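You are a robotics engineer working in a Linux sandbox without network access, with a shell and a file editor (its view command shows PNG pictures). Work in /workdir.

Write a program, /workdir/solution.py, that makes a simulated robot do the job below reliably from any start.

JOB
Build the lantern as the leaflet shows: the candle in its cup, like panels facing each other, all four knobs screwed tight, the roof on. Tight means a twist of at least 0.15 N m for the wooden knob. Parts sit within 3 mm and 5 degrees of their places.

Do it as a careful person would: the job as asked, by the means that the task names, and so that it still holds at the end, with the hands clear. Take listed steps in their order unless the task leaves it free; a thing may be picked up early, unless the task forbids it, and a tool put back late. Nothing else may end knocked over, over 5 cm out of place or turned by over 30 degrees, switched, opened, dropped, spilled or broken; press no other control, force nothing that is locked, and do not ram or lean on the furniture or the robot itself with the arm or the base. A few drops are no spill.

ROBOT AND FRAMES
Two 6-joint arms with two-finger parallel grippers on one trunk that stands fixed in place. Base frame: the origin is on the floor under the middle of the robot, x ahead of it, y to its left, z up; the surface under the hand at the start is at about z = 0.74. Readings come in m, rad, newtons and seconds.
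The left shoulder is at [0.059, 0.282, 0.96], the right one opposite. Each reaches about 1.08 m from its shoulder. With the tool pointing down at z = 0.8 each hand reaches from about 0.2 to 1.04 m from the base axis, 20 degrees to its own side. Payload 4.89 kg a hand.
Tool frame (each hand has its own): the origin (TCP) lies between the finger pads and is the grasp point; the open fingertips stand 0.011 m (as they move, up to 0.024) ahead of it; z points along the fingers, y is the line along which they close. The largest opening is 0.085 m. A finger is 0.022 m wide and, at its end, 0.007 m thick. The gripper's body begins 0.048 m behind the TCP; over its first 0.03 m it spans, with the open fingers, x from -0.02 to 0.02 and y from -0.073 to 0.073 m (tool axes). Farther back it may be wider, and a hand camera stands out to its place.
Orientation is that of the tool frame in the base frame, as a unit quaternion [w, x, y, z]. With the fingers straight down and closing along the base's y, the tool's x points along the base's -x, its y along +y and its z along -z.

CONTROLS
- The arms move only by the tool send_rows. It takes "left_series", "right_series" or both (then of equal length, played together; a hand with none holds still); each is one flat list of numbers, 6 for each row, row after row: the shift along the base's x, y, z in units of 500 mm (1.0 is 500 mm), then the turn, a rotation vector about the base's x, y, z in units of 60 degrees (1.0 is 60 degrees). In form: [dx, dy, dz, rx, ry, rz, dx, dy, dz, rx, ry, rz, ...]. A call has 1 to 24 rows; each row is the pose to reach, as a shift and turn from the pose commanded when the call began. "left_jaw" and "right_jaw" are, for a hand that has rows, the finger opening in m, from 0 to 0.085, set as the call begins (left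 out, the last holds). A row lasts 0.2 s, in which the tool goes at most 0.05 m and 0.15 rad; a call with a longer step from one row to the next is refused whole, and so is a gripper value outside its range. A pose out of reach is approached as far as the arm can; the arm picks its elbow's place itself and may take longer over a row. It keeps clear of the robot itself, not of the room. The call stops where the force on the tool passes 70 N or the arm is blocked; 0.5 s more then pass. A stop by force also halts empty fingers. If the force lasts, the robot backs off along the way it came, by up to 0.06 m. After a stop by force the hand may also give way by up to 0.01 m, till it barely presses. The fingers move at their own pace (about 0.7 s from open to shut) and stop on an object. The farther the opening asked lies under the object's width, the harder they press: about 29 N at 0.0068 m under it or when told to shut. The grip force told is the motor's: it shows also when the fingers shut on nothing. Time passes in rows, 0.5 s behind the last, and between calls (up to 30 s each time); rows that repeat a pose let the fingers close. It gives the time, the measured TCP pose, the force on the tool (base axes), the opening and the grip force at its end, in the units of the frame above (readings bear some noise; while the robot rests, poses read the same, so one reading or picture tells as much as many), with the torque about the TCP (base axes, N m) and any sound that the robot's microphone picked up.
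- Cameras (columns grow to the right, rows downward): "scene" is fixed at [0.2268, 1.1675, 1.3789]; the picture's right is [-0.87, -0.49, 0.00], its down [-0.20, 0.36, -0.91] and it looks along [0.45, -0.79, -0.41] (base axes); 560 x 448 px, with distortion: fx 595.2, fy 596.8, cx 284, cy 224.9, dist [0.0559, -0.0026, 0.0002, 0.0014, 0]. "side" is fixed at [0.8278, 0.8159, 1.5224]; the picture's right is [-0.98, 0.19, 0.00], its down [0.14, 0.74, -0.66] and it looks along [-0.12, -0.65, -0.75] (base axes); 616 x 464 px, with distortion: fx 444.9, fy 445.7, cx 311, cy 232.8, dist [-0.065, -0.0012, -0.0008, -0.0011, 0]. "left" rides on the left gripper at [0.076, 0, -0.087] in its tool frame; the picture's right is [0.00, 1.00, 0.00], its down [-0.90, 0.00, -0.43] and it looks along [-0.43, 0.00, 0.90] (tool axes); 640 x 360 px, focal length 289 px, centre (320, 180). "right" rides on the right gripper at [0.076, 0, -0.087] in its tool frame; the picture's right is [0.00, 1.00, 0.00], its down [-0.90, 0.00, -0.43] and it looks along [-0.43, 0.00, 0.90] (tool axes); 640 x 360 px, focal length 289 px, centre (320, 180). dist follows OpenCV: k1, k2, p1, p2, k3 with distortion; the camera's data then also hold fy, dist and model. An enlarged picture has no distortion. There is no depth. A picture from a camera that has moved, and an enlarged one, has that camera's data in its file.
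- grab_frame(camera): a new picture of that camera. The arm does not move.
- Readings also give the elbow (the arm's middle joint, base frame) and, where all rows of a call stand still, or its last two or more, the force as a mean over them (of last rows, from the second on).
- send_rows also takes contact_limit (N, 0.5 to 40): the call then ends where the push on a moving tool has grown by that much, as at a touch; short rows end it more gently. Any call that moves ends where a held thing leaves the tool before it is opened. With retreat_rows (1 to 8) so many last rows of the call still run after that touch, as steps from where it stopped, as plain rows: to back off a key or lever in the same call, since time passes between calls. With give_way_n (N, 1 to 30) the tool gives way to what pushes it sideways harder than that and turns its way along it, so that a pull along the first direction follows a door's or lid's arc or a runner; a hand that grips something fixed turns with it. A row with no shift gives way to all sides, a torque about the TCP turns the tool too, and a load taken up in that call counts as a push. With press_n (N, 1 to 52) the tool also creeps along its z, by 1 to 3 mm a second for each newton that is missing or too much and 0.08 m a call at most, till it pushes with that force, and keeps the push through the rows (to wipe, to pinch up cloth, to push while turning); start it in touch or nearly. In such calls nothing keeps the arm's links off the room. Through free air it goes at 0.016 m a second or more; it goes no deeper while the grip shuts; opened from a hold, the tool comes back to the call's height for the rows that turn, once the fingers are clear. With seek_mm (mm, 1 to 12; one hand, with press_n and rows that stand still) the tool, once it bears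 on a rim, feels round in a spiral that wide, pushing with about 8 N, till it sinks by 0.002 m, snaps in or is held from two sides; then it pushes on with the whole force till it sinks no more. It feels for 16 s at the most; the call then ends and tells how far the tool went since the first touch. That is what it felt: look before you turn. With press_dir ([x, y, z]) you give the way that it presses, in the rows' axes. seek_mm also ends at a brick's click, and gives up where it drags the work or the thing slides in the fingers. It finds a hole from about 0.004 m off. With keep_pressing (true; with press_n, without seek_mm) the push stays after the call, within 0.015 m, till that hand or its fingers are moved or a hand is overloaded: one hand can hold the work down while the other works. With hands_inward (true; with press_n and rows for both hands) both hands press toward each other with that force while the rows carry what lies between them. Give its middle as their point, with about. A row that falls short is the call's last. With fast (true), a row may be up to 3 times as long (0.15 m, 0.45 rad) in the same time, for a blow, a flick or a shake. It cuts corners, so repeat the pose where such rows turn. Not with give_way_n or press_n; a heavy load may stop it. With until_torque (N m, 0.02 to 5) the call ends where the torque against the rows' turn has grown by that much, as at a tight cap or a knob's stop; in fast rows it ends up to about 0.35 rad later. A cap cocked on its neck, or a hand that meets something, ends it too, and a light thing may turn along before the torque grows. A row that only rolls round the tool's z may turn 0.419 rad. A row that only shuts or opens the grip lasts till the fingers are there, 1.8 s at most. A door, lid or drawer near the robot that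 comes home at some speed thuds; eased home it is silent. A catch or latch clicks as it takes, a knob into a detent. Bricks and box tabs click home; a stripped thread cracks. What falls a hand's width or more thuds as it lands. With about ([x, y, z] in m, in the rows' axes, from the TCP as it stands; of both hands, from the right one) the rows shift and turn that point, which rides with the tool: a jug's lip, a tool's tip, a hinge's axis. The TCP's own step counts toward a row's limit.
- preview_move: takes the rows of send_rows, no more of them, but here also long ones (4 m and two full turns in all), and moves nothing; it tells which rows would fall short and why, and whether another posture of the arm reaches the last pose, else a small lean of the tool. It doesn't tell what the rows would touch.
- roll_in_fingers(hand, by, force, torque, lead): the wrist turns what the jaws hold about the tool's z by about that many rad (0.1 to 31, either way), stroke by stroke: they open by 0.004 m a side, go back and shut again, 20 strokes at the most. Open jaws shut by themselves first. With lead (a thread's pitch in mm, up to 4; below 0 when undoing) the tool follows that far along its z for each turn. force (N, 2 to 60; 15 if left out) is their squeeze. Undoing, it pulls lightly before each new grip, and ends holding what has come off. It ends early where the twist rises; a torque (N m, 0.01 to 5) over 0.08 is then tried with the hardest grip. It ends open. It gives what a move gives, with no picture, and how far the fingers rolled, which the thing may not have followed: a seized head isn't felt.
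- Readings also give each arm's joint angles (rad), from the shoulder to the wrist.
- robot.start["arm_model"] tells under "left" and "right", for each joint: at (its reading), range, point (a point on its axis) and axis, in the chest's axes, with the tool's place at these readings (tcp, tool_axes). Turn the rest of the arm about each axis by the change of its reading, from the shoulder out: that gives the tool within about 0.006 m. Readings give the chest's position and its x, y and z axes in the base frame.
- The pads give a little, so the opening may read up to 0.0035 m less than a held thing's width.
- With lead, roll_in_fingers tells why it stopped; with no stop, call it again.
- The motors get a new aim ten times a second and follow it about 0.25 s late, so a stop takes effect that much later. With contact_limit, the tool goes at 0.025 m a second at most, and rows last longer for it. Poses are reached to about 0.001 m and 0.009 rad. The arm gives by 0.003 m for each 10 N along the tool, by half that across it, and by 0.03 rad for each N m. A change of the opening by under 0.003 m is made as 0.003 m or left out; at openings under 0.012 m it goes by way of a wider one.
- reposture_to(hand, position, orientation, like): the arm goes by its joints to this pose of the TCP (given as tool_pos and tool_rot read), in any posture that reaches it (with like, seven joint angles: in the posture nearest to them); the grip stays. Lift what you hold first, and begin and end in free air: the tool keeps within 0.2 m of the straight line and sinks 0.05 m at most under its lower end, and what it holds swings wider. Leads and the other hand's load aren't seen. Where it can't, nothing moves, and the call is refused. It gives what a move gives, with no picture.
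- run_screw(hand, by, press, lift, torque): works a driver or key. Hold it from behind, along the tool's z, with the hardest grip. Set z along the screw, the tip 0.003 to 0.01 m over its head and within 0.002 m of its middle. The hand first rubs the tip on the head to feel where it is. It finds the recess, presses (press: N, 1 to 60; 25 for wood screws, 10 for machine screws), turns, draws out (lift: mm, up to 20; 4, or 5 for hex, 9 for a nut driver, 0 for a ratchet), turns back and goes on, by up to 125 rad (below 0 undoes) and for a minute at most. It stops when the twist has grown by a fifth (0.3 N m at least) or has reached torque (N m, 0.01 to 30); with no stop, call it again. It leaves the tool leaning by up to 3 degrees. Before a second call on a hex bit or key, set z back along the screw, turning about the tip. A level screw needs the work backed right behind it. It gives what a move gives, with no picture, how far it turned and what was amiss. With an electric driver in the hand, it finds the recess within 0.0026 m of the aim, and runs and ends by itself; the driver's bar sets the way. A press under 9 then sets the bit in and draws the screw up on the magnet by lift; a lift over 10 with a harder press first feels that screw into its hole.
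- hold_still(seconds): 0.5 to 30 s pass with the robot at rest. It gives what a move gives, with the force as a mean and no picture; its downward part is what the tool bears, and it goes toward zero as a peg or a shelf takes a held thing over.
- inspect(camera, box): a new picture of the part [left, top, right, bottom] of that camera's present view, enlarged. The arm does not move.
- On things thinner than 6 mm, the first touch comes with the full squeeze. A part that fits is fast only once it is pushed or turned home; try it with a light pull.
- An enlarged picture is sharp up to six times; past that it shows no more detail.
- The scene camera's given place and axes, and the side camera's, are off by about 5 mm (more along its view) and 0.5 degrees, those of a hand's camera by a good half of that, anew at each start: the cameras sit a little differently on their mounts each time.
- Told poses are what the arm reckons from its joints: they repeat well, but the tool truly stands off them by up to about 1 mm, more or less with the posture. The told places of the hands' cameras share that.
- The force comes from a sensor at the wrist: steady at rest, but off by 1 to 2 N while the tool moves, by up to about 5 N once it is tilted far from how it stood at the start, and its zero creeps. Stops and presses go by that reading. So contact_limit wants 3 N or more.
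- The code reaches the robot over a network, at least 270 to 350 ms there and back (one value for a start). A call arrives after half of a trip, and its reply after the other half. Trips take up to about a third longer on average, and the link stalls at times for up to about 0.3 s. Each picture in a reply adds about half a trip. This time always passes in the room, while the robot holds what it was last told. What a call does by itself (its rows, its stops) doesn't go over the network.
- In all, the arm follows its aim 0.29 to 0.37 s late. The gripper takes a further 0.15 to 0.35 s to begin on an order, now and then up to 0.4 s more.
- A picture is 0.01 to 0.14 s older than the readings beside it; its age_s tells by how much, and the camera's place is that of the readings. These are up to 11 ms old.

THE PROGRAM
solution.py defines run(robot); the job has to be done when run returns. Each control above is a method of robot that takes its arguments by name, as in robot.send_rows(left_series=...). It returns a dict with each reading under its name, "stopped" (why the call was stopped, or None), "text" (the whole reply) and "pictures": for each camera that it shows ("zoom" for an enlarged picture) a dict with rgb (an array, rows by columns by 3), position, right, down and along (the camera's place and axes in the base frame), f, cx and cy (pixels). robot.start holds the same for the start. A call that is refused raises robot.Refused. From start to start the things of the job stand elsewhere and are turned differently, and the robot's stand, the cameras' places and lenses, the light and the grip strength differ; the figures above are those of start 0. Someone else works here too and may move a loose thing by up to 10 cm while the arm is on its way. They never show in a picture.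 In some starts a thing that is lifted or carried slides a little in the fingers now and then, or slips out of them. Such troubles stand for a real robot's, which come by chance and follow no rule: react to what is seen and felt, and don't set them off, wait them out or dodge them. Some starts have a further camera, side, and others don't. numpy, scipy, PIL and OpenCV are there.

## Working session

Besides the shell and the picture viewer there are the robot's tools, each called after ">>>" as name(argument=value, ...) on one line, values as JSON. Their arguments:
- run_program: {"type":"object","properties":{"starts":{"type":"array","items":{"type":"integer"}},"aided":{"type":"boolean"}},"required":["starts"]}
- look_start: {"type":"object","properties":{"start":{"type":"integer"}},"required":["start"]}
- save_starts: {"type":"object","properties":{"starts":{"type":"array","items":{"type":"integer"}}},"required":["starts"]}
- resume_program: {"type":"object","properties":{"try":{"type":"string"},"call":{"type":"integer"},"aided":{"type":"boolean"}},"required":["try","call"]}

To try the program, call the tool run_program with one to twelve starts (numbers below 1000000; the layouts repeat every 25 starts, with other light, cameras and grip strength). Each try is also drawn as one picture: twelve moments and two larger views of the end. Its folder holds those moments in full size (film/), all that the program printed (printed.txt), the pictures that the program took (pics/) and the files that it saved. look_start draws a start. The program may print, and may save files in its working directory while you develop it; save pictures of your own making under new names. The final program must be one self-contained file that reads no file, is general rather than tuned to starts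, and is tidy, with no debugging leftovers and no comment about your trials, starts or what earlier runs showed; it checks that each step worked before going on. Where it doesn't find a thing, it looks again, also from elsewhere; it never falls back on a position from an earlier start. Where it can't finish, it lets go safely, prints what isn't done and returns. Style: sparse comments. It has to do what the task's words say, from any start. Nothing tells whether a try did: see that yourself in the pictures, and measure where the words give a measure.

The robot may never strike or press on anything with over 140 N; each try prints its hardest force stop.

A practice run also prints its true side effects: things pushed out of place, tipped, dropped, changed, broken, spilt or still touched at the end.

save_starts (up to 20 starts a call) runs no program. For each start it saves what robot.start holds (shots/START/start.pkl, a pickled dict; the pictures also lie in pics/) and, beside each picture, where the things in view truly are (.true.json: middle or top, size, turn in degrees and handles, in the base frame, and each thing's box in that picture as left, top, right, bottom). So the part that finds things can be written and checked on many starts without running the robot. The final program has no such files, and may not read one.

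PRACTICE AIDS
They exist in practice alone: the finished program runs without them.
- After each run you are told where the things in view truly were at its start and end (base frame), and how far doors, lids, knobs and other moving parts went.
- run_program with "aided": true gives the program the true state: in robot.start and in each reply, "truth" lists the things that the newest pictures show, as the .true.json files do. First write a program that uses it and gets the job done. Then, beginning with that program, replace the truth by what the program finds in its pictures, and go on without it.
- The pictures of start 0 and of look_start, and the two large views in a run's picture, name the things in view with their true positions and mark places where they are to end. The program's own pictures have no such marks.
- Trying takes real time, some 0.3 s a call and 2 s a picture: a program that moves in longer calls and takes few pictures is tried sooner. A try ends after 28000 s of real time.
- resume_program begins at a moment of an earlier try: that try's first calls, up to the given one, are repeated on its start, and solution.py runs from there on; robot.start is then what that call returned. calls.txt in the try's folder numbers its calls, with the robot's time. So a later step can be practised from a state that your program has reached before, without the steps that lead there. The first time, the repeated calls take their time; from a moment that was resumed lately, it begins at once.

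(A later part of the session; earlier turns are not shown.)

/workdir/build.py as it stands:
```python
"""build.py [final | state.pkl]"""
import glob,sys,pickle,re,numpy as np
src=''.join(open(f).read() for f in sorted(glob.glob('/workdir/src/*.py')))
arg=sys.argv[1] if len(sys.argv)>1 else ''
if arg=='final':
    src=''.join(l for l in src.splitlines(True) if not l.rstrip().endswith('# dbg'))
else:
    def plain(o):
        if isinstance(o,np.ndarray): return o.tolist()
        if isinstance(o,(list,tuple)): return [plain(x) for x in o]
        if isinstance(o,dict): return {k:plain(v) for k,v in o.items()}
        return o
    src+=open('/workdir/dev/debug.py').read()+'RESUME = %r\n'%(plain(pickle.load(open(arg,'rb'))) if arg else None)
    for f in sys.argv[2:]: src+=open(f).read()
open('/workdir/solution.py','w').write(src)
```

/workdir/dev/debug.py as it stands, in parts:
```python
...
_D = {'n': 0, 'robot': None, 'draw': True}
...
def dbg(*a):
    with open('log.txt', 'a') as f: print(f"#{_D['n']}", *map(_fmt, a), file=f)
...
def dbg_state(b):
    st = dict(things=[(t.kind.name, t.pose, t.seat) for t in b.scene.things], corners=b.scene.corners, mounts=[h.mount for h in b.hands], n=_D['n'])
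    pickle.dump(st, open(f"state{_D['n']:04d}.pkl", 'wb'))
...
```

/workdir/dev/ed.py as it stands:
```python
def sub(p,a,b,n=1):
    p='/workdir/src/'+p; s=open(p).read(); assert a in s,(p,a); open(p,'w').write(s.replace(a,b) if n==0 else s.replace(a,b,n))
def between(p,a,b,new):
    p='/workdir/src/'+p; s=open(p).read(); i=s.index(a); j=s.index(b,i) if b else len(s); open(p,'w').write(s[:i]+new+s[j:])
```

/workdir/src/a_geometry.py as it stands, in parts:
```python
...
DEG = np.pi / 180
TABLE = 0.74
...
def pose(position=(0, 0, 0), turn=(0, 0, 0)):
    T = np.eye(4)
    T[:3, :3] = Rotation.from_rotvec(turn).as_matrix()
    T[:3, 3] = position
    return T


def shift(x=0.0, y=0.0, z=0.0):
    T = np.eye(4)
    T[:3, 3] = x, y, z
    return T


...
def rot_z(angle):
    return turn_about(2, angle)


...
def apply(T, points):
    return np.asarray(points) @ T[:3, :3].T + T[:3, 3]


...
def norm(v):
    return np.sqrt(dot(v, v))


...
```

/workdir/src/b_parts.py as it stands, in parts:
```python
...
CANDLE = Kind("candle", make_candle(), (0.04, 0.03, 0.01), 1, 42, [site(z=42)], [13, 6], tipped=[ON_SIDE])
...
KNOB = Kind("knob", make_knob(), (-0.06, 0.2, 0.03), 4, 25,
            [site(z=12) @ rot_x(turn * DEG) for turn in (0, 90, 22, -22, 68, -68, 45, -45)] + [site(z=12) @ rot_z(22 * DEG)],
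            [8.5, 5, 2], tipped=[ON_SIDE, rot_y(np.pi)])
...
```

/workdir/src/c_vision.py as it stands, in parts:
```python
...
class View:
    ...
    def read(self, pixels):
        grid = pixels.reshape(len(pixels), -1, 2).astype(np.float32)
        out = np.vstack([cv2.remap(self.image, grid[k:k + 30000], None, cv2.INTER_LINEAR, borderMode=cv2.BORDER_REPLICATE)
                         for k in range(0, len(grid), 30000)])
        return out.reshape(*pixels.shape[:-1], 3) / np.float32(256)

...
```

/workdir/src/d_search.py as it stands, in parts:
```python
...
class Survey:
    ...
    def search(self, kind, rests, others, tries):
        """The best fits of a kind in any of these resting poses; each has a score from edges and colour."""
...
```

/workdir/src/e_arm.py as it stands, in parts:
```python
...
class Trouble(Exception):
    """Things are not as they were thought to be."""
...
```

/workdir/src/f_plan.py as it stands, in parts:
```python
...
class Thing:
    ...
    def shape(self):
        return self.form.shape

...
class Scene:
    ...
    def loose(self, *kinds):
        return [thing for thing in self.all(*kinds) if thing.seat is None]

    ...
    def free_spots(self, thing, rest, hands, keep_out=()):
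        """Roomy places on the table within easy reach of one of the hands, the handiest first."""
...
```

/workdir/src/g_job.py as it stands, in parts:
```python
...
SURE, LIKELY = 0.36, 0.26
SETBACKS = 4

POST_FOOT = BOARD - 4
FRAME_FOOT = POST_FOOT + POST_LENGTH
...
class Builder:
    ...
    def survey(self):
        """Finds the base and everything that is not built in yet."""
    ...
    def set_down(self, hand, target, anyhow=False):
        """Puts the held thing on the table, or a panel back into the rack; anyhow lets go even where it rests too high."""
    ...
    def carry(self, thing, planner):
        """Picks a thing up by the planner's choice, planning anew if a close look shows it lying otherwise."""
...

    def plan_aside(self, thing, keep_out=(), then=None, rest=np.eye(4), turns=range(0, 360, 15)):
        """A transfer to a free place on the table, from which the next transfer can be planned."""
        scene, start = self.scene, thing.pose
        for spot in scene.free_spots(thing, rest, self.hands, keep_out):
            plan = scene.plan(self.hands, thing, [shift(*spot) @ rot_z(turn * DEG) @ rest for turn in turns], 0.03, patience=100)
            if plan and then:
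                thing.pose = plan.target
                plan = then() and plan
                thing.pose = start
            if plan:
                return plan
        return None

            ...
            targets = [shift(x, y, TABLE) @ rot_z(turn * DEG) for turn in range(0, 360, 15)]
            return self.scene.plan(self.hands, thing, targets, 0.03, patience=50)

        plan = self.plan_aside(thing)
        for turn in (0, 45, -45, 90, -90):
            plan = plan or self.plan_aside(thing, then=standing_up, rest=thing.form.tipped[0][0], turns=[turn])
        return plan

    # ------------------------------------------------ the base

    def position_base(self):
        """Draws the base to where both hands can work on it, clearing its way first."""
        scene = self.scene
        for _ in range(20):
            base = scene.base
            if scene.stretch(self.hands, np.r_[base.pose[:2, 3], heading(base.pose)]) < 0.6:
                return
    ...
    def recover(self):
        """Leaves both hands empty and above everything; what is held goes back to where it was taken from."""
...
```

```bash
cd /workdir && python3 - <<'E'
exec(open('dev/ed.py').read())
between('g_job.py','''    def plan_aside(self''','''    # ------------------------------------------------ the base''','''    def plan_aside(self, thing, keep_out=(), then=None, rests=UPRIGHT):
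        """A transfer to one of the rests at a free place on the table, from which the next transfer can be planned."""
        scene, start = self.scene, thing.pose
        for spot in scene.free_spots(thing, rests[0], self.hands, keep_out):
            plan = scene.plan(self.hands, thing, shift(*spot) @ rests, 0.03, patience=100)
            if plan and then:
                thing.pose = plan.target
                plan = then() and plan
                thing.pose = start
            if plan:
                return plan
        return None

    def plan_righting(self, thing):
        """A transfer that stands a fallen thing up, or else one that lays it ready for that."""
        def standing_up():
            x, y, _ = apply(thing.pose, thing.shape.middle)
            return self.scene.plan(self.hands, thing, shift(x, y, TABLE) @ UPRIGHT, 0.03, patience=50)

        plan, lying = self.plan_aside(thing), thing.form.tipped[0][0] @ thing.form.turns
        for turn in (0, 180, 45, -45, 90, -90):
            plan = plan or self.plan_aside(thing, then=standing_up, rests=rot_z(turn * DEG) @ lying)
        return plan

''')
sub('g_job.py','SETBACKS = 4\n','SETBACKS = 4\nUPRIGHT = np.array([rot_z(turn * DEG) for turn in range(0, 360, 15)])\n')
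E
(N=2 timeout 560 python3 dev/mockfall.py 0 1 2 3 4 5 > /tmp/fA.txt 2>&1 & N=2 timeout 560 python3 dev/mockfall.py 6 7 8 9 10 11 > /tmp/fB.txt 2>&1; wait); cat /tmp/fA.txt /tmp/fB.txt | awk '{k=$2 $3 $4; if($2=="arched"||$2=="crossed")k=$2; else k=$2 $3; n[k]++; if($0~/FAIL/)f[k]++} END{for(k in n) print k,n[k],f[k]+0}'; grep -h "FAIL\|Error" /tmp/fA.txt /tmp/fB.txt | cut -c1-170
```

```text
knob0 24 0
post0 24 2
knob1 24 0
candle0 24 3
arched 24 1
crossed 24 0
0 candle 0 (678.1 159.9 760.9|152.1 t90.0) dir -28 room 1 reach 0.67 FAIL no way is clear to move the candle moves 0 cpu 7
0 arched panel 0 (731.7 199.0 743.0|89.9 t90.0) dir -0 room 14 reach 0.71 FAIL no way is clear to move the arched panel moves 0 cpu 9
3 candle 0 (664.5 -301.3 760.9|-94.5 t90.0) dir 85 room 9 reach 0.62 FAIL no way is clear to move the candle moves 0 cpu 10
3 post 0 (668.3 195.2 752.0|141.7 t90.0) dir -38 room 4 reach 0.65 FAIL no way is clear to move the post moves 0 cpu 5
8 candle 0 (626.6 -133.6 760.9|134.9 t90.0) dir -45 room 8 reach 0.63 FAIL no way is clear to move the candle moves 0 cpu 8
8 post 0 (874.4 184.4 752.0|-11.9 t90.0) dir 168 room 2 reach 0.85 FAIL no way is clear to move the post moves 0 cpu 3
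```

```bash
cd /workdir && for s in 37 47 49 50 51; do echo "== $s"; grep -n -B4 -A1 "slipped out" runs/024_start$s/log.txt | grep -v TEXT | cut -c1-150; done
```

```text
== 37
472-#331 R (862.3 -199.1 765.4|-175.1 t0.4) w42.2 F[0.3, 0.0, 0.2] T[0.05, 0.03, 0.01] rows 1 {'right_jaw': 0.0} (862.2 -199.2 765.1|-175.1 t0.3)
473-#331   width 0.0422
474-#332 R (862.3 -199.0 790.2|-175.1 t0.4) w42.2 F[0.2, 0.0, -1.6] T[0.05, 0.03, -0.01] rows 4 {} (862.3 -199.1 790.4|-175.1 t0.4)
476:#333 SETBACK the top frame slipped out of the fingers
477-#334 R (861.7 -199.0 852.2|-175.1 t0.4) w16.7 F[0.5, 0.4, -0.7] T[-0.06, 0.07, -0.01] rows 1 {'right_jaw': 0.0171} (861.8 -199.0 852.2|-175.1 t0.4
== 47
295-#201   measure arched panel (812.2 164.8 746.1|90.0 t0.1) <0.69 0.77 -0.81|-0.02 -0.01 -0.37> q 0.76 n 68
296-#202 L (811.9 164.5 855.5|-90.0 t0.3) w22.4 F[0.4, -0.2, 0.3] T[0.04, 0.06, 0.03] rows 5 {'contact_limit': 6} (812.3 165.0 854.6|-90.0 t0.1)
297-#203 L (811.9 164.5 855.5|-90.0 t0.1) w5.9 F[0.5, 0.0, 0.3] T[0.01, 0.03, 0.04] rows 1 {'left_jaw': 0.0} (811.9 164.5 855.5|-90.0 t0.3)
298-#203   width 0.0059
299:#204 SETBACK the arched panel slipped out of the fingers
300-#205 L (811.8 164.6 880.7|-90.0 t0.3) w9.9 F[0.3, 0.3, -0.6] T[-0.02, 0.03, 0.01] rows 1 {'left_jaw': 0.01} (811.8 164.6 880.7|-90.0 t0.3)
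== 49
124-#81   width 0.0055
125-#82 L (685.3 -75.6 880.1|-178.2 t0.3) w5.5 F[2.8, 0.2, -8.8] T[-0.01, 0.0, -0.01] rows 2 {} (684.9 -75.9 883.2|-178.2 t0.2)
126-#83 L (612.4 -77.8 886.7|-178.5 t0.4) w5.5 F[6.7, -0.2, -0.3] T[0.04, -0.03, 0.0] rows 10 {} (609.8 -77.9 882.9|-178.5 t0.0)
128:#84 SETBACK the base slipped out of the fingers
129-#85 L (607.4 -78.2 874.6|-178.5 t0.6) w10.1 F[0.3, -0.2, 0.7] T[0.03, 0.04, 0.0] rows 1 {'left_jaw': 0.01} (607.5 -78.3 874.5|-178.5 t0.6)
--
325-#228   width 0.0242
326-#229 L (914.8 206.8 870.4|-163.9 t7.4) w24.2 F[0.0, -0.8, -0.5] T[0.11, 0.0, 0.03] rows 4 {} (914.9 206.8 870.3|-163.9 t7.4)
327-#230 L (787.3 252.0 1015.2|-174.7 t7.5) w24.2 F[0.4, -0.8, -0.3] T[0.13, 0.06, 0.04] rows 22 {} (787.1 251.9 1015.4|-174.9 t7.1)
329:#231 SETBACK the post slipped out of the fingers
330-#232 L (599.9 400.5 1050.1|154.9 t0.2) w85.0 F[-0.1, -0.3, 0.7] T[0.06, 0.0, 0.04] rows 8 {'left_jaw': 0.085} (600.0 400.0 1050.0|155.0 t0.0)
== 50
450-#310 R (981.8 -180.9 767.8|179.8 t15.0) w58.8 F[-0.4, -0.4, 1.0] T[0.06, -0.02, 0.04] rows 4 {'contact_limit': 6} (982.0 -180.4 767.7|179.6 t15.0)
451-#311 R (981.8 -181.1 768.1|179.8 t15.0) w42.0 F[-0.4, -0.7, 0.9] T[-0.05, -0.07, 0.01] rows 1 {'right_jaw': 0.0} (981.8 -180.9 767.8|179.8 t15.0)
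452-#311   width 0.042
454:#312 SETBACK the top frame slipped out of the fingers
455-#313 R (982.0 -180.7 793.0|179.8 t15.0) w41.7 F[-0.2, -0.2, 0.0] T[0.03, -0.02, 0.0] rows 1 {'right_jaw': 0.0412} (982.0 -180.7 793.2|179.8 t15.0)
== 51
635-#448 R (1042.0 -248.4 770.6|-171.4 t30.0) w24.8 F[0.9, -0.4, 1.2] T[0.03, 0.15, 0.08] rows 1 {'right_jaw': 0.0} (1041.1 -248.4 770.4|-171.4 t30.0)
636-#448   width 0.0248
637-#449 R (1041.8 -248.2 795.5|-171.4 t30.0) w24.8 F[1.1, -1.7, 0.8] T[0.21, 0.15, 0.15] rows 4 {} (1042.0 -248.4 795.6|-171.4 t30.0)
639:#450 SETBACK the knob slipped out of the fingers
640-#451 R (449.7 -420.3 1100.2|179.9 t0.2) w0.0 F[1.2, -0.1, 0.5] T[0.04, 0.12, 0.03] rows 16 {} (450.0 -420.0 1100.0|180.0 t0.0)
```

```bash
cd /workdir && cat > exp/tipping.py <<'E'
def _tip(b, t, rest):
    dice = np.random.default_rng(int(re.search(r'start(\d+)', os.getcwd())[1]) + int(t.pose[0, 3] * 1e4))
    def planner():
        for a in dice.permutation(12) * 30:
            p = b.plan_aside(t, rests=rot_z(a * DEG) @ rest @ t.form.turns)
            if p: return p
    plan = b.carry(t, planner); b.set_down(plan.hand, plan.target); dbg('TIPPED', t.kind.name, t.pose)
def _build(b):
    b.survey()
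    near = lambda kind: sorted(b.scene.loose(kind), key=lambda t: min(norm(t.pose[:2, 3] - h.shoulder[:2]) for h in b.hands))
    if not _D.get('tipped'):
        _D['tipped'] = True
        A, B = near(KNOB)[:2]
        for t, k in ((A, 0), (A, 1), (B, 0), (near(CANDLE)[0], 0)):
            try: _tip(b, t, t.form.tipped[k][0])
            except Trouble as e: dbg('TIP FAILED', e); b.recover()
        raise Trouble('tipped')
    for t in sorted(near(KNOB)[:3] + near(CANDLE), key=lambda t: not t.fallen):
        dbg_state(b)
        for k in range(4):
            plan = b.carry(t, lambda: b.plan_righting(t) if t.fallen else b.plan_aside(t))
            was = t.fallen
            b.set_down(plan.hand, plan.target); dbg('SET', t.kind.name, t.pose, t.fallen)
            if not was: break
Builder.build = _build
E
python3 build.py '' exp/tipping.py
```

```text
(no output)
```

>>> run_program(starts=[2,3,7,10,13])

```text
start 2: the program ran to its end; ended at 780 s after 303 calls; force stops 0; side effects: none; picture: runs/025_start2/film.png
truly, at the start (base frame, m): lantern base middle [0.917, 0.08, 0.815], turned 168.0 degrees; candle cup middle [0.668, -0.286, 0.749], turned -2.0 degrees; flameless candle middle [0.718, -0.061, 0.778], turned -159.0 degrees; corner post middle [0.91, 0.353, 0.795], turned -88.0 degrees; corner post middle [0.689, 0.455, 0.795], turned -86.0 degrees; corner post middle [0.818, 0.424, 0.795], turned -111.0 degrees; corner post middle [1.01, 0.481, 0.795], turned -82.0 degrees; arched panel middle [0.762, 0.265, 0.799], turned -90.0 degrees; crossed panel middle [0.804, 0.265, 0.799], turned -90.0 degrees; arched panel middle [0.846, 0.265, 0.799], turned -90.0 degrees; crossed panel middle [0.888, 0.265, 0.799], turned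 -90.0 degrees; top frame middle [0.947, -0.188, 0.746], turned 153.0 degrees; lantern roof middle [0.899, -0.363, 0.771], turned 179.0 degrees; wooden knob middle [0.666, -0.397, 0.753], turned -111.0 degrees; wooden knob middle [0.958, -0.476, 0.753], turned -16.0 degrees; wooden knob middle [0.768, -0.256, 0.753], turned -168.0 degrees
truly, at the end (base frame, m): 
Setback: tipped
Setback: the candle is not seen clearly
Setback: the candle is not seen clearly
Setback: the candle is not seen clearly
Not done - cup: not built in (1); candle: not built in (1); post: not built in (4); arched panel: not built in (2); crossed panel: not built in (2); top frame: not built in (1); knob: not built in (4); roof: not built in (1)

start 3: the program ran to its end; ended at 991 s after 396 calls; force stops 0; side effects: none; picture: runs/025_start3/film.png
truly, at the start (base frame, m): lantern base middle [0.778, 0.018, 0.815], turned 142.0 degrees; candle cup middle [0.954, 0.017, 0.749], turned 74.0 degrees; flameless candle middle [0.66, -0.413, 0.778], turned 71.0 degrees; corner post middle [0.656, 0.279, 0.795], turned -114.0 degrees; corner post middle [0.938, 0.325, 0.795], turned -98.0 degrees; corner post middle [1.0, 0.374, 0.795], turned -47.0 degrees; corner post middle [0.768, 0.392, 0.795], turned -78.0 degrees; arched panel middle [0.762, 0.215, 0.799], turned -90.0 degrees; crossed panel middle [0.804, 0.215, 0.799], turned -90.0 degrees; arched panel middle [0.846, 0.215, 0.799], turned -90.0 degrees; crossed panel middle [0.888, 0.215, 0.799], turned -90.0 degrees; top frame middle [0.934, -0.238, 0.746], turned -99.0 degrees; lantern roof middle [0.868, -0.47, 0.771], turned -41.0 degrees; wooden knob middle [0.794, -0.371, 0.753], turned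 -178.0 degrees; wooden knob middle [0.763, -0.323, 0.753], turned -33.0 degrees; wooden knob middle [0.712, -0.249, 0.753], turned -75.0 degrees
truly, at the end (base frame, m): lantern base middle [0.778, 0.018, 0.815], turned 142.0 degrees; candle cup middle [0.954, 0.017, 0.749], turned 74.0 degrees; flameless candle middle [0.691, -0.436, 0.778], turned 8.0 degrees; corner post middle [0.656, 0.279, 0.795], turned -114.0 degrees; corner post middle [0.938, 0.325, 0.795], turned -98.0 degrees; corner post middle [1.0, 0.374, 0.795], turned -47.0 degrees; corner post middle [0.768, 0.392, 0.795], turned -78.0 degrees; arched panel middle [0.762, 0.215, 0.799], turned -90.0 degrees; crossed panel middle [0.804, 0.215, 0.799], turned -90.0 degrees; arched panel middle [0.846, 0.215, 0.799], turned -90.0 degrees; crossed panel middle [0.888, 0.215, 0.799], turned -90.0 degrees; top frame middle [0.934, -0.238, 0.746], turned -99.0 degrees; lantern roof middle [0.868, -0.47, 0.771], turned -41.0 degrees; wooden knob middle [0.795, -0.374, 0.753], turned -157.0 degrees; wooden knob middle [0.766, -0.3, 0.753], turned -22.0 degrees; wooden knob middle [0.69, -0.224, 0.753], turned -112.0 degrees
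Setback: tipped
Setback: the candle does not come to rest as it should
Setback: the candle does not come to rest as it should
Not done - cup: not built in (1); candle: not built in (1); post: not built in (4); arched panel: not built in (2); crossed panel: not built in (2); top frame: not built in (1); knob: not built in (4); roof: not built in (1)

start 7: the program ran to its end; ended at 811 s after 320 calls; force stops 0; side effects: none; picture: runs/025_start7/film.png
truly, at the start (base frame, m): lantern base middle [0.873, -0.095, 0.815], turned -15.0 degrees; candle cup middle [0.72, -0.02, 0.749], turned -87.0 degrees; flameless candle middle [0.975, -0.241, 0.778], turned -65.0 degrees; corner post middle [0.74, 0.27, 0.795], turned -92.0 degrees; corner post middle [0.743, 0.223, 0.795], turned -100.0 degrees; corner post middle [0.909, 0.263, 0.795], turned -73.0 degrees; corner post middle [0.814, 0.328, 0.795], turned -114.0 degrees; arched panel middle [0.762, 0.115, 0.799], turned -90.0 degrees; crossed panel middle [0.804, 0.115, 0.799], turned -90.0 degrees; arched panel middle [0.846, 0.115, 0.799], turned -90.0 degrees; crossed panel middle [0.888, 0.115, 0.799], turned -90.0 degrees; top frame middle [0.844, -0.308, 0.746], turned -79.0 degrees; lantern roof middle [1.121, -0.459, 0.771], turned 147.0 degrees; wooden knob middle [0.672, -0.179, 0.753], turned 179.0 degrees; wooden knob middle [0.884, -0.443, 0.753], turned -56.0 degrees; wooden knob middle [0.649, -0.33, 0.753], turned 133.0 degrees
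truly, at the end (base frame, m): lantern base middle [0.873, -0.095, 0.815], turned -15.0 degrees; candle cup middle [0.72, -0.02, 0.749], turned -87.0 degrees; flameless candle middle [0.691, -0.479, 0.778], turned -106.0 degrees; corner post middle [0.74, 0.27, 0.795], turned -92.0 degrees; corner post middle [0.743, 0.223, 0.795], turned -100.0 degrees; corner post middle [0.909, 0.263, 0.795], turned -73.0 degrees; corner post middle [0.814, 0.328, 0.795], turned -114.0 degrees; arched panel middle [0.762, 0.115, 0.799], turned -90.0 degrees; crossed panel middle [0.804, 0.115, 0.799], turned -90.0 degrees; arched panel middle [0.846, 0.115, 0.799], turned -90.0 degrees; crossed panel middle [0.888, 0.115, 0.799], turned -90.0 degrees; top frame middle [0.844, -0.308, 0.746], turned -79.0 degrees; lantern roof middle [1.121, -0.459, 0.771], turned 147.0 degrees; wooden knob middle [0.675, -0.181, 0.752], turned 119.0 degrees; wooden knob middle [0.884, -0.443, 0.753], turned -56.0 degrees; wooden knob middle [0.706, -0.344, 0.753], turned 23.0 degrees
Setback: tipped
Setback: the knob slipped out of the fingers
Setback: the knob is not where it was
Setback: the knob is not where it was
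Not done - cup: not built in (1); candle: not built in (1); post: not built in (4); arched panel: not built in (2); crossed panel: not built in (2); top frame: not built in (1); knob: not built in (4); roof: not built in (1)

start 10: the program ran to its end; ended at 820 s after 338 calls; force stops 0; side effects: none; picture: runs/025_start10/film.png
truly, at the start (base frame, m): lantern base middle [0.697, -0.032, 0.815], turned 178.0 degrees; candle cup middle [0.669, -0.356, 0.749], turned 76.0 degrees; flameless candle middle [0.773, -0.372, 0.778], turned 58.0 degrees; corner post middle [0.731, 0.375, 0.795], turned -102.0 degrees; corner post middle [0.816, 0.362, 0.795], turned -81.0 degrees; corner post middle [0.888, 0.33, 0.795], turned -94.0 degrees; corner post middle [0.84, 0.425, 0.795], turned -48.0 degrees; arched panel middle [0.762, 0.215, 0.799], turned -90.0 degrees; crossed panel middle [0.804, 0.215, 0.799], turned -90.0 degrees; arched panel middle [0.846, 0.215, 0.799], turned -90.0 degrees; crossed panel middle [0.888, 0.215, 0.799], turned -90.0 degrees; top frame middle [0.911, -0.092, 0.746], turned 113.0 degrees; lantern roof middle [0.818, -0.498, 0.771], turned -88.0 degrees; wooden knob middle [0.933, -0.513, 0.753], turned -154.0 degrees; wooden knob middle [0.871, -0.412, 0.753], turned -81.0 degrees; wooden knob middle [0.73, -0.162, 0.753], turned -53.0 degrees
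truly, at the end (base frame, m): lantern base middle [0.697, -0.032, 0.815], turned 178.0 degrees; candle cup middle [0.669, -0.356, 0.749], turned 76.0 degrees; flameless candle middle [0.84, -0.314, 0.778], turned 44.0 degrees; corner post middle [0.731, 0.375, 0.795], turned -102.0 degrees; corner post middle [0.816, 0.362, 0.795], turned -81.0 degrees; corner post middle [0.888, 0.33, 0.795], turned -94.0 degrees; corner post middle [0.84, 0.425, 0.795], turned -48.0 degrees; arched panel middle [0.762, 0.215, 0.799], turned -90.0 degrees; crossed panel middle [0.804, 0.215, 0.799], turned -90.0 degrees; arched panel middle [0.846, 0.215, 0.799], turned -90.0 degrees; crossed panel middle [0.888, 0.215, 0.799], turned -90.0 degrees; top frame middle [0.911, -0.092, 0.746], turned 113.0 degrees; lantern roof middle [0.818, -0.498, 0.771], turned -88.0 degrees; wooden knob middle [1.013, -0.555, 0.753], turned -159.0 degrees; wooden knob middle [0.662, -0.465, 0.752], turned 74.0 degrees; wooden knob middle [0.72, -0.24, 0.753], turned 68.0 degrees
Setback: tipped
Setback: the knob is not where it was
Setback: the fingers did not get the knob
Setback: the knob is not where it was
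Not done - cup: not built in (1); candle: not built in (1); post: not built in (4); arched panel: not built in (2); crossed panel: not built in (2); top frame: not built in (1); knob: not built in (4); roof: not built in (1)

start 13: the program ran to its end; ended at 829 s after 339 calls; force stops 0; side effects: none; picture: runs/025_start13/film.png
truly, at the start (base frame, m): lantern base middle [0.688, 0.037, 0.815], turned 168.0 degrees; candle cup middle [0.688, -0.236, 0.749], turned 74.0 degrees; flameless candle middle [0.743, -0.145, 0.778], turned -115.0 degrees; corner post middle [0.701, 0.312, 0.795], turned -112.0 degrees; corner post middle [0.775, 0.315, 0.795], turned -55.0 degrees; corner post middle [0.89, 0.355, 0.795], turned -115.0 degrees; corner post middle [0.996, 0.333, 0.795], turned -83.0 degrees; arched panel middle [0.762, 0.215, 0.799], turned -90.0 degrees; crossed panel middle [0.804, 0.215, 0.799], turned -90.0 degrees; arched panel middle [0.846, 0.215, 0.799], turned -90.0 degrees; crossed panel middle [0.888, 0.215, 0.799], turned -90.0 degrees; top frame middle [0.894, 0.022, 0.746], turned 21.0 degrees; lantern roof middle [0.661, -0.38, 0.771], turned 7.0 degrees; wooden knob middle [0.961, -0.369, 0.753], turned -29.0 degrees; wooden knob middle [0.912, -0.21, 0.753], turned -69.0 degrees; wooden knob middle [0.756, -0.361, 0.753], turned 13.0 degrees
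truly, at the end (base frame, m): lantern base middle [0.688, 0.037, 0.815], turned 168.0 degrees; candle cup middle [0.688, -0.236, 0.749], turned 74.0 degrees; flameless candle middle [0.796, -0.194, 0.778], turned -153.0 degrees; corner post middle [0.701, 0.312, 0.795], turned -112.0 degrees; corner post middle [0.775, 0.315, 0.795], turned -55.0 degrees; corner post middle [0.89, 0.355, 0.795], turned -115.0 degrees; corner post middle [0.996, 0.333, 0.795], turned -83.0 degrees; arched panel middle [0.762, 0.215, 0.799], turned -90.0 degrees; crossed panel middle [0.804, 0.215, 0.799], turned -90.0 degrees; arched panel middle [0.846, 0.215, 0.799], turned -90.0 degrees; crossed panel middle [0.888, 0.215, 0.799], turned -90.0 degrees; top frame middle [0.894, 0.022, 0.746], turned 21.0 degrees; lantern roof middle [0.661, -0.38, 0.771], turned 7.0 degrees; wooden knob middle [0.961, -0.369, 0.753], turned -29.0 degrees; wooden knob middle [0.912, -0.21, 0.753], turned -69.0 degrees; wooden knob middle [0.825, -0.404, 0.753], turned -172.0 degrees
Setback: tipped
Setback: the fingers did not get the knob
Setback: the knob is not where it was
Setback: the knob is not where it was
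Not done - cup: not built in (1); candle: not built in (1); post: not built in (4); arched panel: not built in (2); crossed panel: not built in (2); top frame: not built in (1); knob: not built in (4); roof: not built in (1)
```

```bash
cd /workdir && for s in 2 3; do echo "== $s"; grep -v "TEXT\| [LR] (\|slot\|found" runs/025_start$s/log.txt | cut -c1-170; done
```

```text
== 2
#0 cwd /workdir/runs/025_start2 []
#5 calibrate left 0.9142906279912375
#26 calibrate right 0.9127390020679768
#42 plan knob right (674.5 -386.1 767.7|-131.7 t45.0) -> (652.7 -417.6 768.1|-120.0 t45.0) 2.97
#44   flipped 0.68 0.49
#44   measure knob (665.6 -397.5 740.6|1.1 t0.0) <1.46 0.15 0.37|-0.00 0.00 -2.16> q 0.68 n 121
#46   width 0.0248
#52   grip knob <-0.28 0.05 -0.45|-0.04 0.11 -0.20> q 0.63 0.63 n 103
#57   lowered <-0.72 -0.17 -0.10|0.31 0.29 0.18>
#59 TIPPED knob (666.5 -393.7 752.5|-30.0 t90.0)
#59 plan knob right (667.2 -392.5 766.0|-120.0 t45.0) -> (692.0 -431.5 767.4|165.0 t45.0) 2.65
#62   flipped 0.58 0.41
#62   measure knob (666.1 -393.3 752.8|-29.2 t90.0) <-0.44 0.49 0.27|-0.00 0.00 0.80> q 0.58 n 146
#64   width 0.0248
#70   grip knob <-1.38 -0.08 1.55|-0.08 0.19 0.22> q 0.53 0.58 n 124
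#73   lowered <-0.44 0.92 -0.85|-0.10 -0.17 0.24>
#75 TIPPED knob (705.0 -435.0 766.0|-150.0 t0.0)
#75 plan knob right (776.0 -269.6 766.8|126.2 t45.0) -> (750.4 -255.0 768.1|-180.0 t45.0) 2.94
#78   flipped 0.66 0.48
#78   measure knob (767.4 -256.8 739.7|34.9 t0.0) <0.63 0.27 0.43|0.00 0.00 -1.33> q 0.66 n 121
#80   width 0.0248
#86   grip knob <-2.10 0.07 2.43|0.00 0.07 -0.16> q 0.60 0.60 n 103
#90   lowered <0.52 1.38 -0.16|-0.09 -0.38 -0.25>
#92 TIPPED knob (778.0 -255.0 752.5|90.0 t90.0)
#92 plan candle right (722.6 -65.0 788.2|150.0 t45.0) -> (680.9 -50.3 767.4|-150.0 t45.0) 2.34
#94   measure candle (718.9 -62.7 739.7|-0.0 t0.0) <1.96 -0.93 0.02|-0.00 -0.00 -0.00> q 0.48 n 32
#96   width 0.0416
#102   grip candle <3.46 0.00 -4.16|0.00 -0.03 0.00> q 0.82 0.85 n 32
#106   lowered <-0.89 0.45 0.57|0.13 0.17 -0.07>
#108 TIPPED candle (722.9 -26.0 760.9|120.0 t90.0)
#108 SETBACK tipped
#148 plan knob right (751.7 -253.9 768.3|177.6 t45.0) -> (776.0 -236.0 767.6|135.0 t45.0) 2.94
#150   flipped 0.58 0.4
#150   measure knob (778.8 -254.5 752.2|30.1 t90.0) <-0.45 0.59 -0.55|-0.00 0.01 1.81> q 0.58 n 148
#152   width 0.0248
#158   grip knob <0.01 -0.03 -0.20|-0.01 0.37 -0.08> q 0.62 0.66 n 102
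#163   lowered <-0.15 0.03 1.15|0.23 0.13 -0.25>
#165 SET knob (765.0 -225.0 740.0|-45.0 t0.0) False
#165 plan knob right (765.0 -225.0 767.5|135.0 t0.0) -> (765.0 -225.0 767.5|180.0 t0.0) 0.01
#167   flipped 0.64 0.44
#167   measure knob (764.6 -224.9 739.9|-45.4 t0.0) <-0.40 0.09 -0.14|-0.01 -0.01 -0.43> q 0.64 n 149
#169   width 0.0248
#173   grip knob <0.18 0.00 -0.51|-0.02 0.01 0.13> q 0.64 0.62 n 113
#176   lowered <0.82 1.00 0.27|0.02 -0.22 -0.01>
#178 SET knob (765.0 -225.0 740.0|0.0 t0.0) False
#178 plan candle right (684.5 -48.9 766.7|-150.3 t45.0) -> (695.6 26.7 788.5|150.0 t45.0) 2.35
#180   flipped 0.63 0.75
#180   measure candle (676.1 -55.2 761.3|29.7 t90.0) <-50.55 -30.23 1.14|-89.02 156.43 0.00> q 0.75 n 70
#180 plan candle left (717.5 -31.6 768.6|-150.4 t37.5) -> (682.9 16.9 787.6|165.0 t52.5) 2.53
#184   flipped 0.77 0.85
#184   measure candle (727.6 -24.1 762.2|-150.3 t90.0) <51.44 31.08 0.90|-89.23 156.32 -0.00> q 0.85 n 71
#184 plan candle right (685.5 -48.2 768.7|-150.2 t45.0) -> (695.6 26.7 788.5|150.0 t45.0) 2.35
#188   flipped 0.66 0.78
#188   measure candle (676.2 -55.1 761.2|29.7 t90.0) <-51.37 -31.05 -1.06|-89.28 156.27 -0.00> q 0.78 n 70
#188 plan candle left (717.6 -31.6 768.5|-150.3 t37.5) -> (682.9 16.9 787.6|165.0 t52.5) 2.53
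#192   flipped 0.78 0.88
#192   measure candle (727.4 -24.6 761.9|-150.3 t90.0) <51.16 30.51 0.75|-89.19 156.34 0.00> q 0.88 n 71
#192 SETBACK the candle is not seen clearly
#231 plan candle right (684.5 -49.1 766.7|-150.3 t45.0) -> (695.6 26.7 788.5|150.0 t45.0) 2.37
#233   flipped 0.63 0.75
#233   measure candle (676.2 -55.2 761.2|29.7 t90.0) <-50.50 -30.19 1.06|-89.05 156.41 0.00> q 0.75 n 70
#233 plan candle left (717.6 -31.7 768.6|-150.4 t37.5) -> (682.9 31.9 787.6|165.0 t52.5) 2.58
#237   flipped 0.77 0.83
#237   measure candle (727.4 -24.2 762.4|-150.3 t90.0) <51.19 31.05 1.18|-89.18 156.35 -0.00> q 0.83 n 71
#237 plan candle right (685.3 -48.3 768.9|-150.2 t45.0) -> (695.6 26.7 788.5|150.0 t45.0) 2.35
#241   flipped 0.66 0.79
#241   measure candle (676.1 -55.2 761.3|29.7 t90.0) <-51.29 -30.98 -1.12|-89.21 156.31 -0.00> q 0.79 n 70
#241 plan candle left (717.5 -31.6 768.7|-150.3 t37.5) -> (682.9 31.9 787.6|165.0 t52.5) 2.57
#245   flipped 0.77 0.87
#245   measure candle (727.4 -24.3 761.8|-150.3 t90.1) <51.27 30.85 0.53|-89.30 156.28 -0.00> q 0.87 n 70
#245 SETBACK the candle is not seen clearly
#284 plan candle left (716.5 -30.9 768.3|-150.6 t37.5) -> (682.9 16.9 787.6|165.0 t52.5) 2.5
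#288   flipped 0.77 0.86
#288   measure candle (727.3 -24.6 762.1|29.5 t90.0) <52.31 29.68 1.10|-89.01 156.44 -0.00> q 0.86 n 70
#288 plan candle right (685.2 -48.7 768.6|-150.1 t45.0) -> (695.6 26.7 788.5|150.0 t45.0) 2.35
#292   flipped 0.63 0.75
#292   measure candle (676.1 -55.1 761.1|-150.4 t90.0) <-51.25 -30.53 -1.04|-89.33 156.24 -0.00> q 0.75 n 70
#292 plan candle left (717.4 -31.5 768.4|-150.3 t37.5) -> (682.9 16.9 787.6|165.0 t52.5) 2.51
#296   flipped 0.77 0.86
#296   measure candle (727.3 -24.4 762.0|29.7 t90.0) <51.26 30.72 0.90|-89.32 156.27 -0.00> q 0.86 n 70
#296 plan candle right (685.2 -48.5 768.5|-150.2 t45.0) -> (695.6 26.7 788.5|150.0 t45.0) 2.35
#300   flipped 0.65 0.77
#300   measure candle (676.1 -55.0 761.1|-150.3 t89.9) <-51.21 -30.62 -0.87|-89.28 156.27 -0.00> q 0.77 n 70
#300 SETBACK the candle is not seen clearly
== 3
#0 cwd /workdir/runs/025_start3 []
#5 calibrate left 0.9540827361554092
#26 calibrate right 0.9552870661684716
#42 plan knob right (700.7 -256.9 766.5|-142.4 t45.0) -> (711.2 -265.8 766.0|120.0 t45.0) 2.64
#44   flipped 0.57 0.34
#44   measure knob (711.3 -249.9 740.9|-7.2 t0.0) <-0.12 -1.17 -0.16|0.01 -0.00 0.21> q 0.57 n 144
#46   width 0.0249
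#52   grip knob <-0.25 -0.02 0.03|0.05 0.13 0.13> q 0.68 0.68 n 105
#55   lowered <0.46 -0.09 1.37|0.07 -0.10 -0.07>
#57 TIPPED knob (698.5 -243.7 752.5|-150.0 t90.0)
#57 plan knob right (697.8 -242.5 766.0|120.0 t45.0) -> (688.4 -255.0 767.4|-180.0 t45.0) 2.64
#60   flipped 0.59 0.47
#60   measure knob (697.9 -243.7 752.6|-150.3 t90.0) <-0.61 0.06 0.08|-0.01 -0.01 -0.36> q 0.59 n 156
#62   width 0.0249
#68   grip knob <-0.40 -0.02 -0.83|-0.02 -0.05 -0.12> q 0.70 0.71 n 111
#71   lowered <1.36 0.31 0.17|-0.09 -0.17 -0.10>
#73 TIPPED knob (675.0 -255.0 766.0|-135.0 t0.0)
#73 plan knob left (687.7 -170.0 764.2|46.1 t120.0) -> (705.0 -140.0 771.6|90.0 t30.0) 3.19
#77   flipped 0.54 0.4
#77   measure knob (700.9 -156.5 740.9|0.8 t0.0) <-0.01 -0.24 -0.32|0.01 -0.00 -0.33> q 0.54 n 149
#79   width 0.0249
#82 TIP FAILED the knob slipped out of the fingers
#84 plan candle right (663.7 -409.2 789.9|-150.0 t45.0) -> (665.9 -399.7 767.4|150.0 t45.0) 2.33
#88   measure candle (660.3 -412.2 741.3|-0.0 t0.0) <2.26 0.21 -0.02|0.00 -0.00 -0.00> q 0.56 n 32
#90   width 0.042
#96   grip candle <2.46 -0.00 15.73|0.00 14.05 0.00> q 0.81 0.81 n 32
#99   lowered <-0.86 0.91 0.36|0.14 0.02 -0.15>
#101 TIPPED candle (707.9 -424.0 760.9|-120.0 t90.0)
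#101 SETBACK tipped
#141 plan candle right (665.1 -397.5 767.5|150.1 t45.0) -> (696.3 -436.7 788.5|165.0 t45.0) 2.34
#143   flipped 0.65 0.71
#143   measure candle (656.6 -393.0 762.2|-29.9 t90.0) <-50.53 28.67 1.17|90.19 155.77 0.00> q 0.71 n 70
#143 plan candle right (698.5 -417.4 768.7|149.7 t45.0) -> (683.7 -433.3 788.5|165.0 t45.0) 2.33
#145   flipped 0.81 0.85
#145   measure candle (707.8 -422.5 762.6|149.9 t90.0) <51.17 -29.53 0.41|90.73 155.45 0.00> q 0.85 n 70
#145 plan candle right (665.9 -398.1 769.1|149.7 t45.0) -> (696.3 -436.7 788.5|165.0 t45.0) 2.33
#147   flipped 0.66 0.7
#147   measure candle (656.6 -392.9 761.9|-30.1 t90.0) <-51.19 29.56 -0.74|90.59 155.53 0.00> q 0.70 n 70
#147 plan candle right (698.5 -417.3 768.4|149.8 t45.0) -> (683.7 -433.3 788.5|165.0 t45.0) 2.33
#149   flipped 0.8 0.8
#149   measure candle (657.8 -393.1 762.9|-30.1 t90.0) <1.21 -0.17 0.99|-0.00 -0.00 0.01> q 0.80 n 72
#151   width 0.0417
#157   grip candle <-1.37 0.04 0.63|-0.00 -0.21 0.00> q 0.69 0.71 n 65
#160   lowered <0.54 0.85 17.59|-0.10 0.09 -0.08>
#162   lowered <-0.65 0.73 17.51|-0.22 -0.04 -0.13>
#164   lowered <-0.72 1.07 17.97|0.17 0.16 -0.11>
#166   lowered <-1.58 1.92 17.62|0.12 -0.24 -0.12>
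#167 SETBACK the candle does not come to rest as it should
#172   grip candle <3.49 0.03 2.29|-0.10 0.38 0.10> q 0.59 0.64 n 72
#175   lowered <1.36 -0.19 -0.28|0.24 0.18 -0.02>
#215 plan candle right (664.8 -400.0 768.6|150.0 t45.0) -> (696.3 -436.7 788.5|165.0 t45.0) 2.36
#217   flipped 0.67 0.73
#217   measure candle (656.0 -394.9 762.0|-30.2 t90.0) <-50.80 29.37 -0.04|90.37 155.66 -0.00> q 0.73 n 70
#217 plan candle right (697.9 -419.4 768.5|149.7 t45.0) -> (683.7 -433.3 788.5|165.0 t45.0) 2.33
#219   flipped 0.71 0.85
#219   measure candle (707.5 -424.6 762.3|149.8 t90.0) <51.53 -29.70 0.24|90.76 155.44 0.00> q 0.85 n 70
#219 plan candle right (665.6 -400.2 768.8|149.7 t45.0) -> (696.3 -436.7 788.5|165.0 t45.0) 2.33
#221   flipped 0.65 0.69
#221   measure candle (656.2 -394.9 762.1|-30.2 t90.0) <-51.33 29.67 -0.14|90.54 155.57 0.00> q 0.69 n 70
#221 plan candle right (698.2 -419.3 768.6|149.9 t45.0) -> (683.7 -433.3 788.5|165.0 t45.0) 2.33
#223   flipped 0.8 0.8
#223   measure candle (657.1 -395.2 763.0|-30.2 t90.0) <0.91 -0.29 0.86|-0.00 -0.00 -0.01> q 0.80 n 72
#225   width 0.042
#231   grip candle <-1.14 -0.13 0.05|0.07 -0.03 -0.07> q 0.60 0.65 n 56
#233   lowered <0.46 0.09 17.59|-0.36 -0.19 -0.03>
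#235   lowered <0.36 0.05 17.43|-0.40 -0.55 -0.02>
#237   lowered <0.85 0.90 17.58|-0.45 -0.07 -0.08>
#239   lowered <1.37 0.76 17.32|-0.39 -0.45 -0.03>
#240 SETBACK the candle does not come to rest as it should
#245   grip candle <0.22 0.06 -0.11|0.05 -0.14 -0.05> q 0.70 0.60 n 58
#250   lowered <0.79 -0.23 -0.38|0.02 0.11 0.33>
#290 plan candle right (663.9 -401.2 768.1|150.7 t45.0) -> (696.3 -436.7 788.5|165.0 t45.0) 2.35
#292   flipped 0.67 0.61
#292   measure candle (705.5 -425.4 761.9|150.4 t90.0) <-0.75 -0.41 0.29|-0.00 -0.01 -0.52> q 0.67 n 89
#294   width 0.042
#299   grip candle <2.25 -0.11 0.07|0.01 -0.05 0.01> q 0.77 0.82 n 32
#302   lowered <0.57 -0.19 4.44|-0.12 0.06 0.00>
#305   lowered <0.77 0.09 4.22|-0.03 -0.06 -0.05>
#307 SET candle (690.0 -435.0 740.0|-15.0 t0.0) False
#307 plan candle right (690.0 -435.0 791.2|165.0 t0.0) -> (690.0 -435.0 791.2|165.0 t0.0) 0.0
#309   measure candle (689.7 -434.6 741.1|-15.0 t0.0) <-0.28 0.36 1.09|0.01 0.02 0.00> q 0.67 n 89
#311   width 0.0417
#314   grip candle <0.06 0.14 -1.33|-0.23 0.25 0.00> q 0.76 0.76 n 88
#318   lowered <0.57 -0.66 2.62|-0.17 -0.06 0.07>
#320 SET candle (690.0 -435.0 740.0|-15.0 t0.0) False
#320 plan knob right (674.5 -254.4 769.1|179.5 t0.0) -> (675.0 -255.0 767.5|180.0 t0.0) 0.0
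#322   flipped 0.48 0.65
#322   measure knob (674.6 -255.0 767.8|179.9 t0.0) <0.06 -0.56 26.23|0.94 179.99 -0.00> q 0.65 n 157
#322 plan knob right (661.1 -255.0 769.2|179.9 t45.0) -> (704.4 -225.0 766.0|180.0 t45.0) 2.62
#324   flipped 0.58 0.49
#324   measure knob (673.8 -255.2 767.3|179.8 t0.0) <-0.73 -0.16 -0.49|-0.00 0.00 -0.11> q 0.58 n 164
#326   width 0.0249
#331   grip knob <-0.20 0.02 0.66|-0.03 0.01 0.02> q 0.58 0.58 n 123
#334   lowered <2.09 -0.12 1.63|-0.14 -0.03 -0.09>
#336 SET knob (703.0 -225.0 752.5|0.0 t90.0) True
#336 plan knob right (675.4 -225.0 768.1|180.0 t45.0) -> (705.6 -225.0 767.6|180.0 t45.0) 2.92
#339   flipped 0.6 0.41
#339   measure knob (703.9 -225.6 752.8|9.6 t90.0) <0.88 -0.56 0.31|-0.00 0.02 -0.20> q 0.60 n 148
#341   width 0.0249
#347   grip knob <0.06 -0.01 -0.60|-0.02 0.18 -0.06> q 0.69 0.69 n 103
#352   lowered <0.27 -0.13 1.51|-0.20 0.30 0.01>
#354 SET knob (690.0 -225.0 740.0|0.0 t0.0) False
#354 plan knob right (690.0 -225.0 767.5|180.0 t0.0) -> (690.0 -225.0 767.5|180.0 t0.0) 0.0
#356   flipped 0.66 0.48
#356   measure knob (689.2 -225.2 740.3|-0.5 t0.0) <-0.80 -0.22 0.32|0.00 -0.01 -0.49> q 0.66 n 148
#358   width 0.0249
#361   grip knob <-0.17 -0.11 -1.18|0.02 -0.14 -0.23> q 0.69 0.68 n 114
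#366   lowered <0.17 0.60 1.50|0.44 -0.15 0.11>
#368 SET knob (690.0 -225.0 740.0|0.0 t0.0) False
#368 plan knob right (761.9 -323.1 768.5|170.8 t0.0) -> (765.0 -300.0 767.5|-180.0 t0.0) 0.0
#370   flipped 0.69 0.5
#370   measure knob (762.2 -323.6 741.2|34.8 t0.0) <0.27 -0.42 0.17|-0.00 -0.01 -0.91> q 0.69 n 149
#372   width 0.0249
#375   grip knob <0.15 -0.06 -0.57|0.01 -0.02 0.15> q 0.67 0.65 n 113
#378   lowered <0.50 0.04 1.86|-0.24 -0.00 0.20>
#380 SET knob (765.0 -300.0 740.0|45.0 t0.0) False
#380 plan knob right (792.9 -371.4 768.3|160.3 t0.0) -> (795.0 -375.0 767.5|-180.0 t0.0) 0.01
#382   flipped 0.7 0.5
#382   measure knob (793.0 -371.6 740.9|24.2 t0.0) <0.03 -0.22 0.14|-0.00 -0.01 -1.12> q 0.70 n 148
#384   width 0.0249
#387   grip knob <-0.64 -0.04 -0.58|0.02 -0.13 -0.25> q 0.69 0.69 n 114
#391   lowered <0.34 0.51 1.37|0.09 -0.14 -0.21>
#393 SET knob (795.0 -375.0 740.0|45.0 t0.0) False
```

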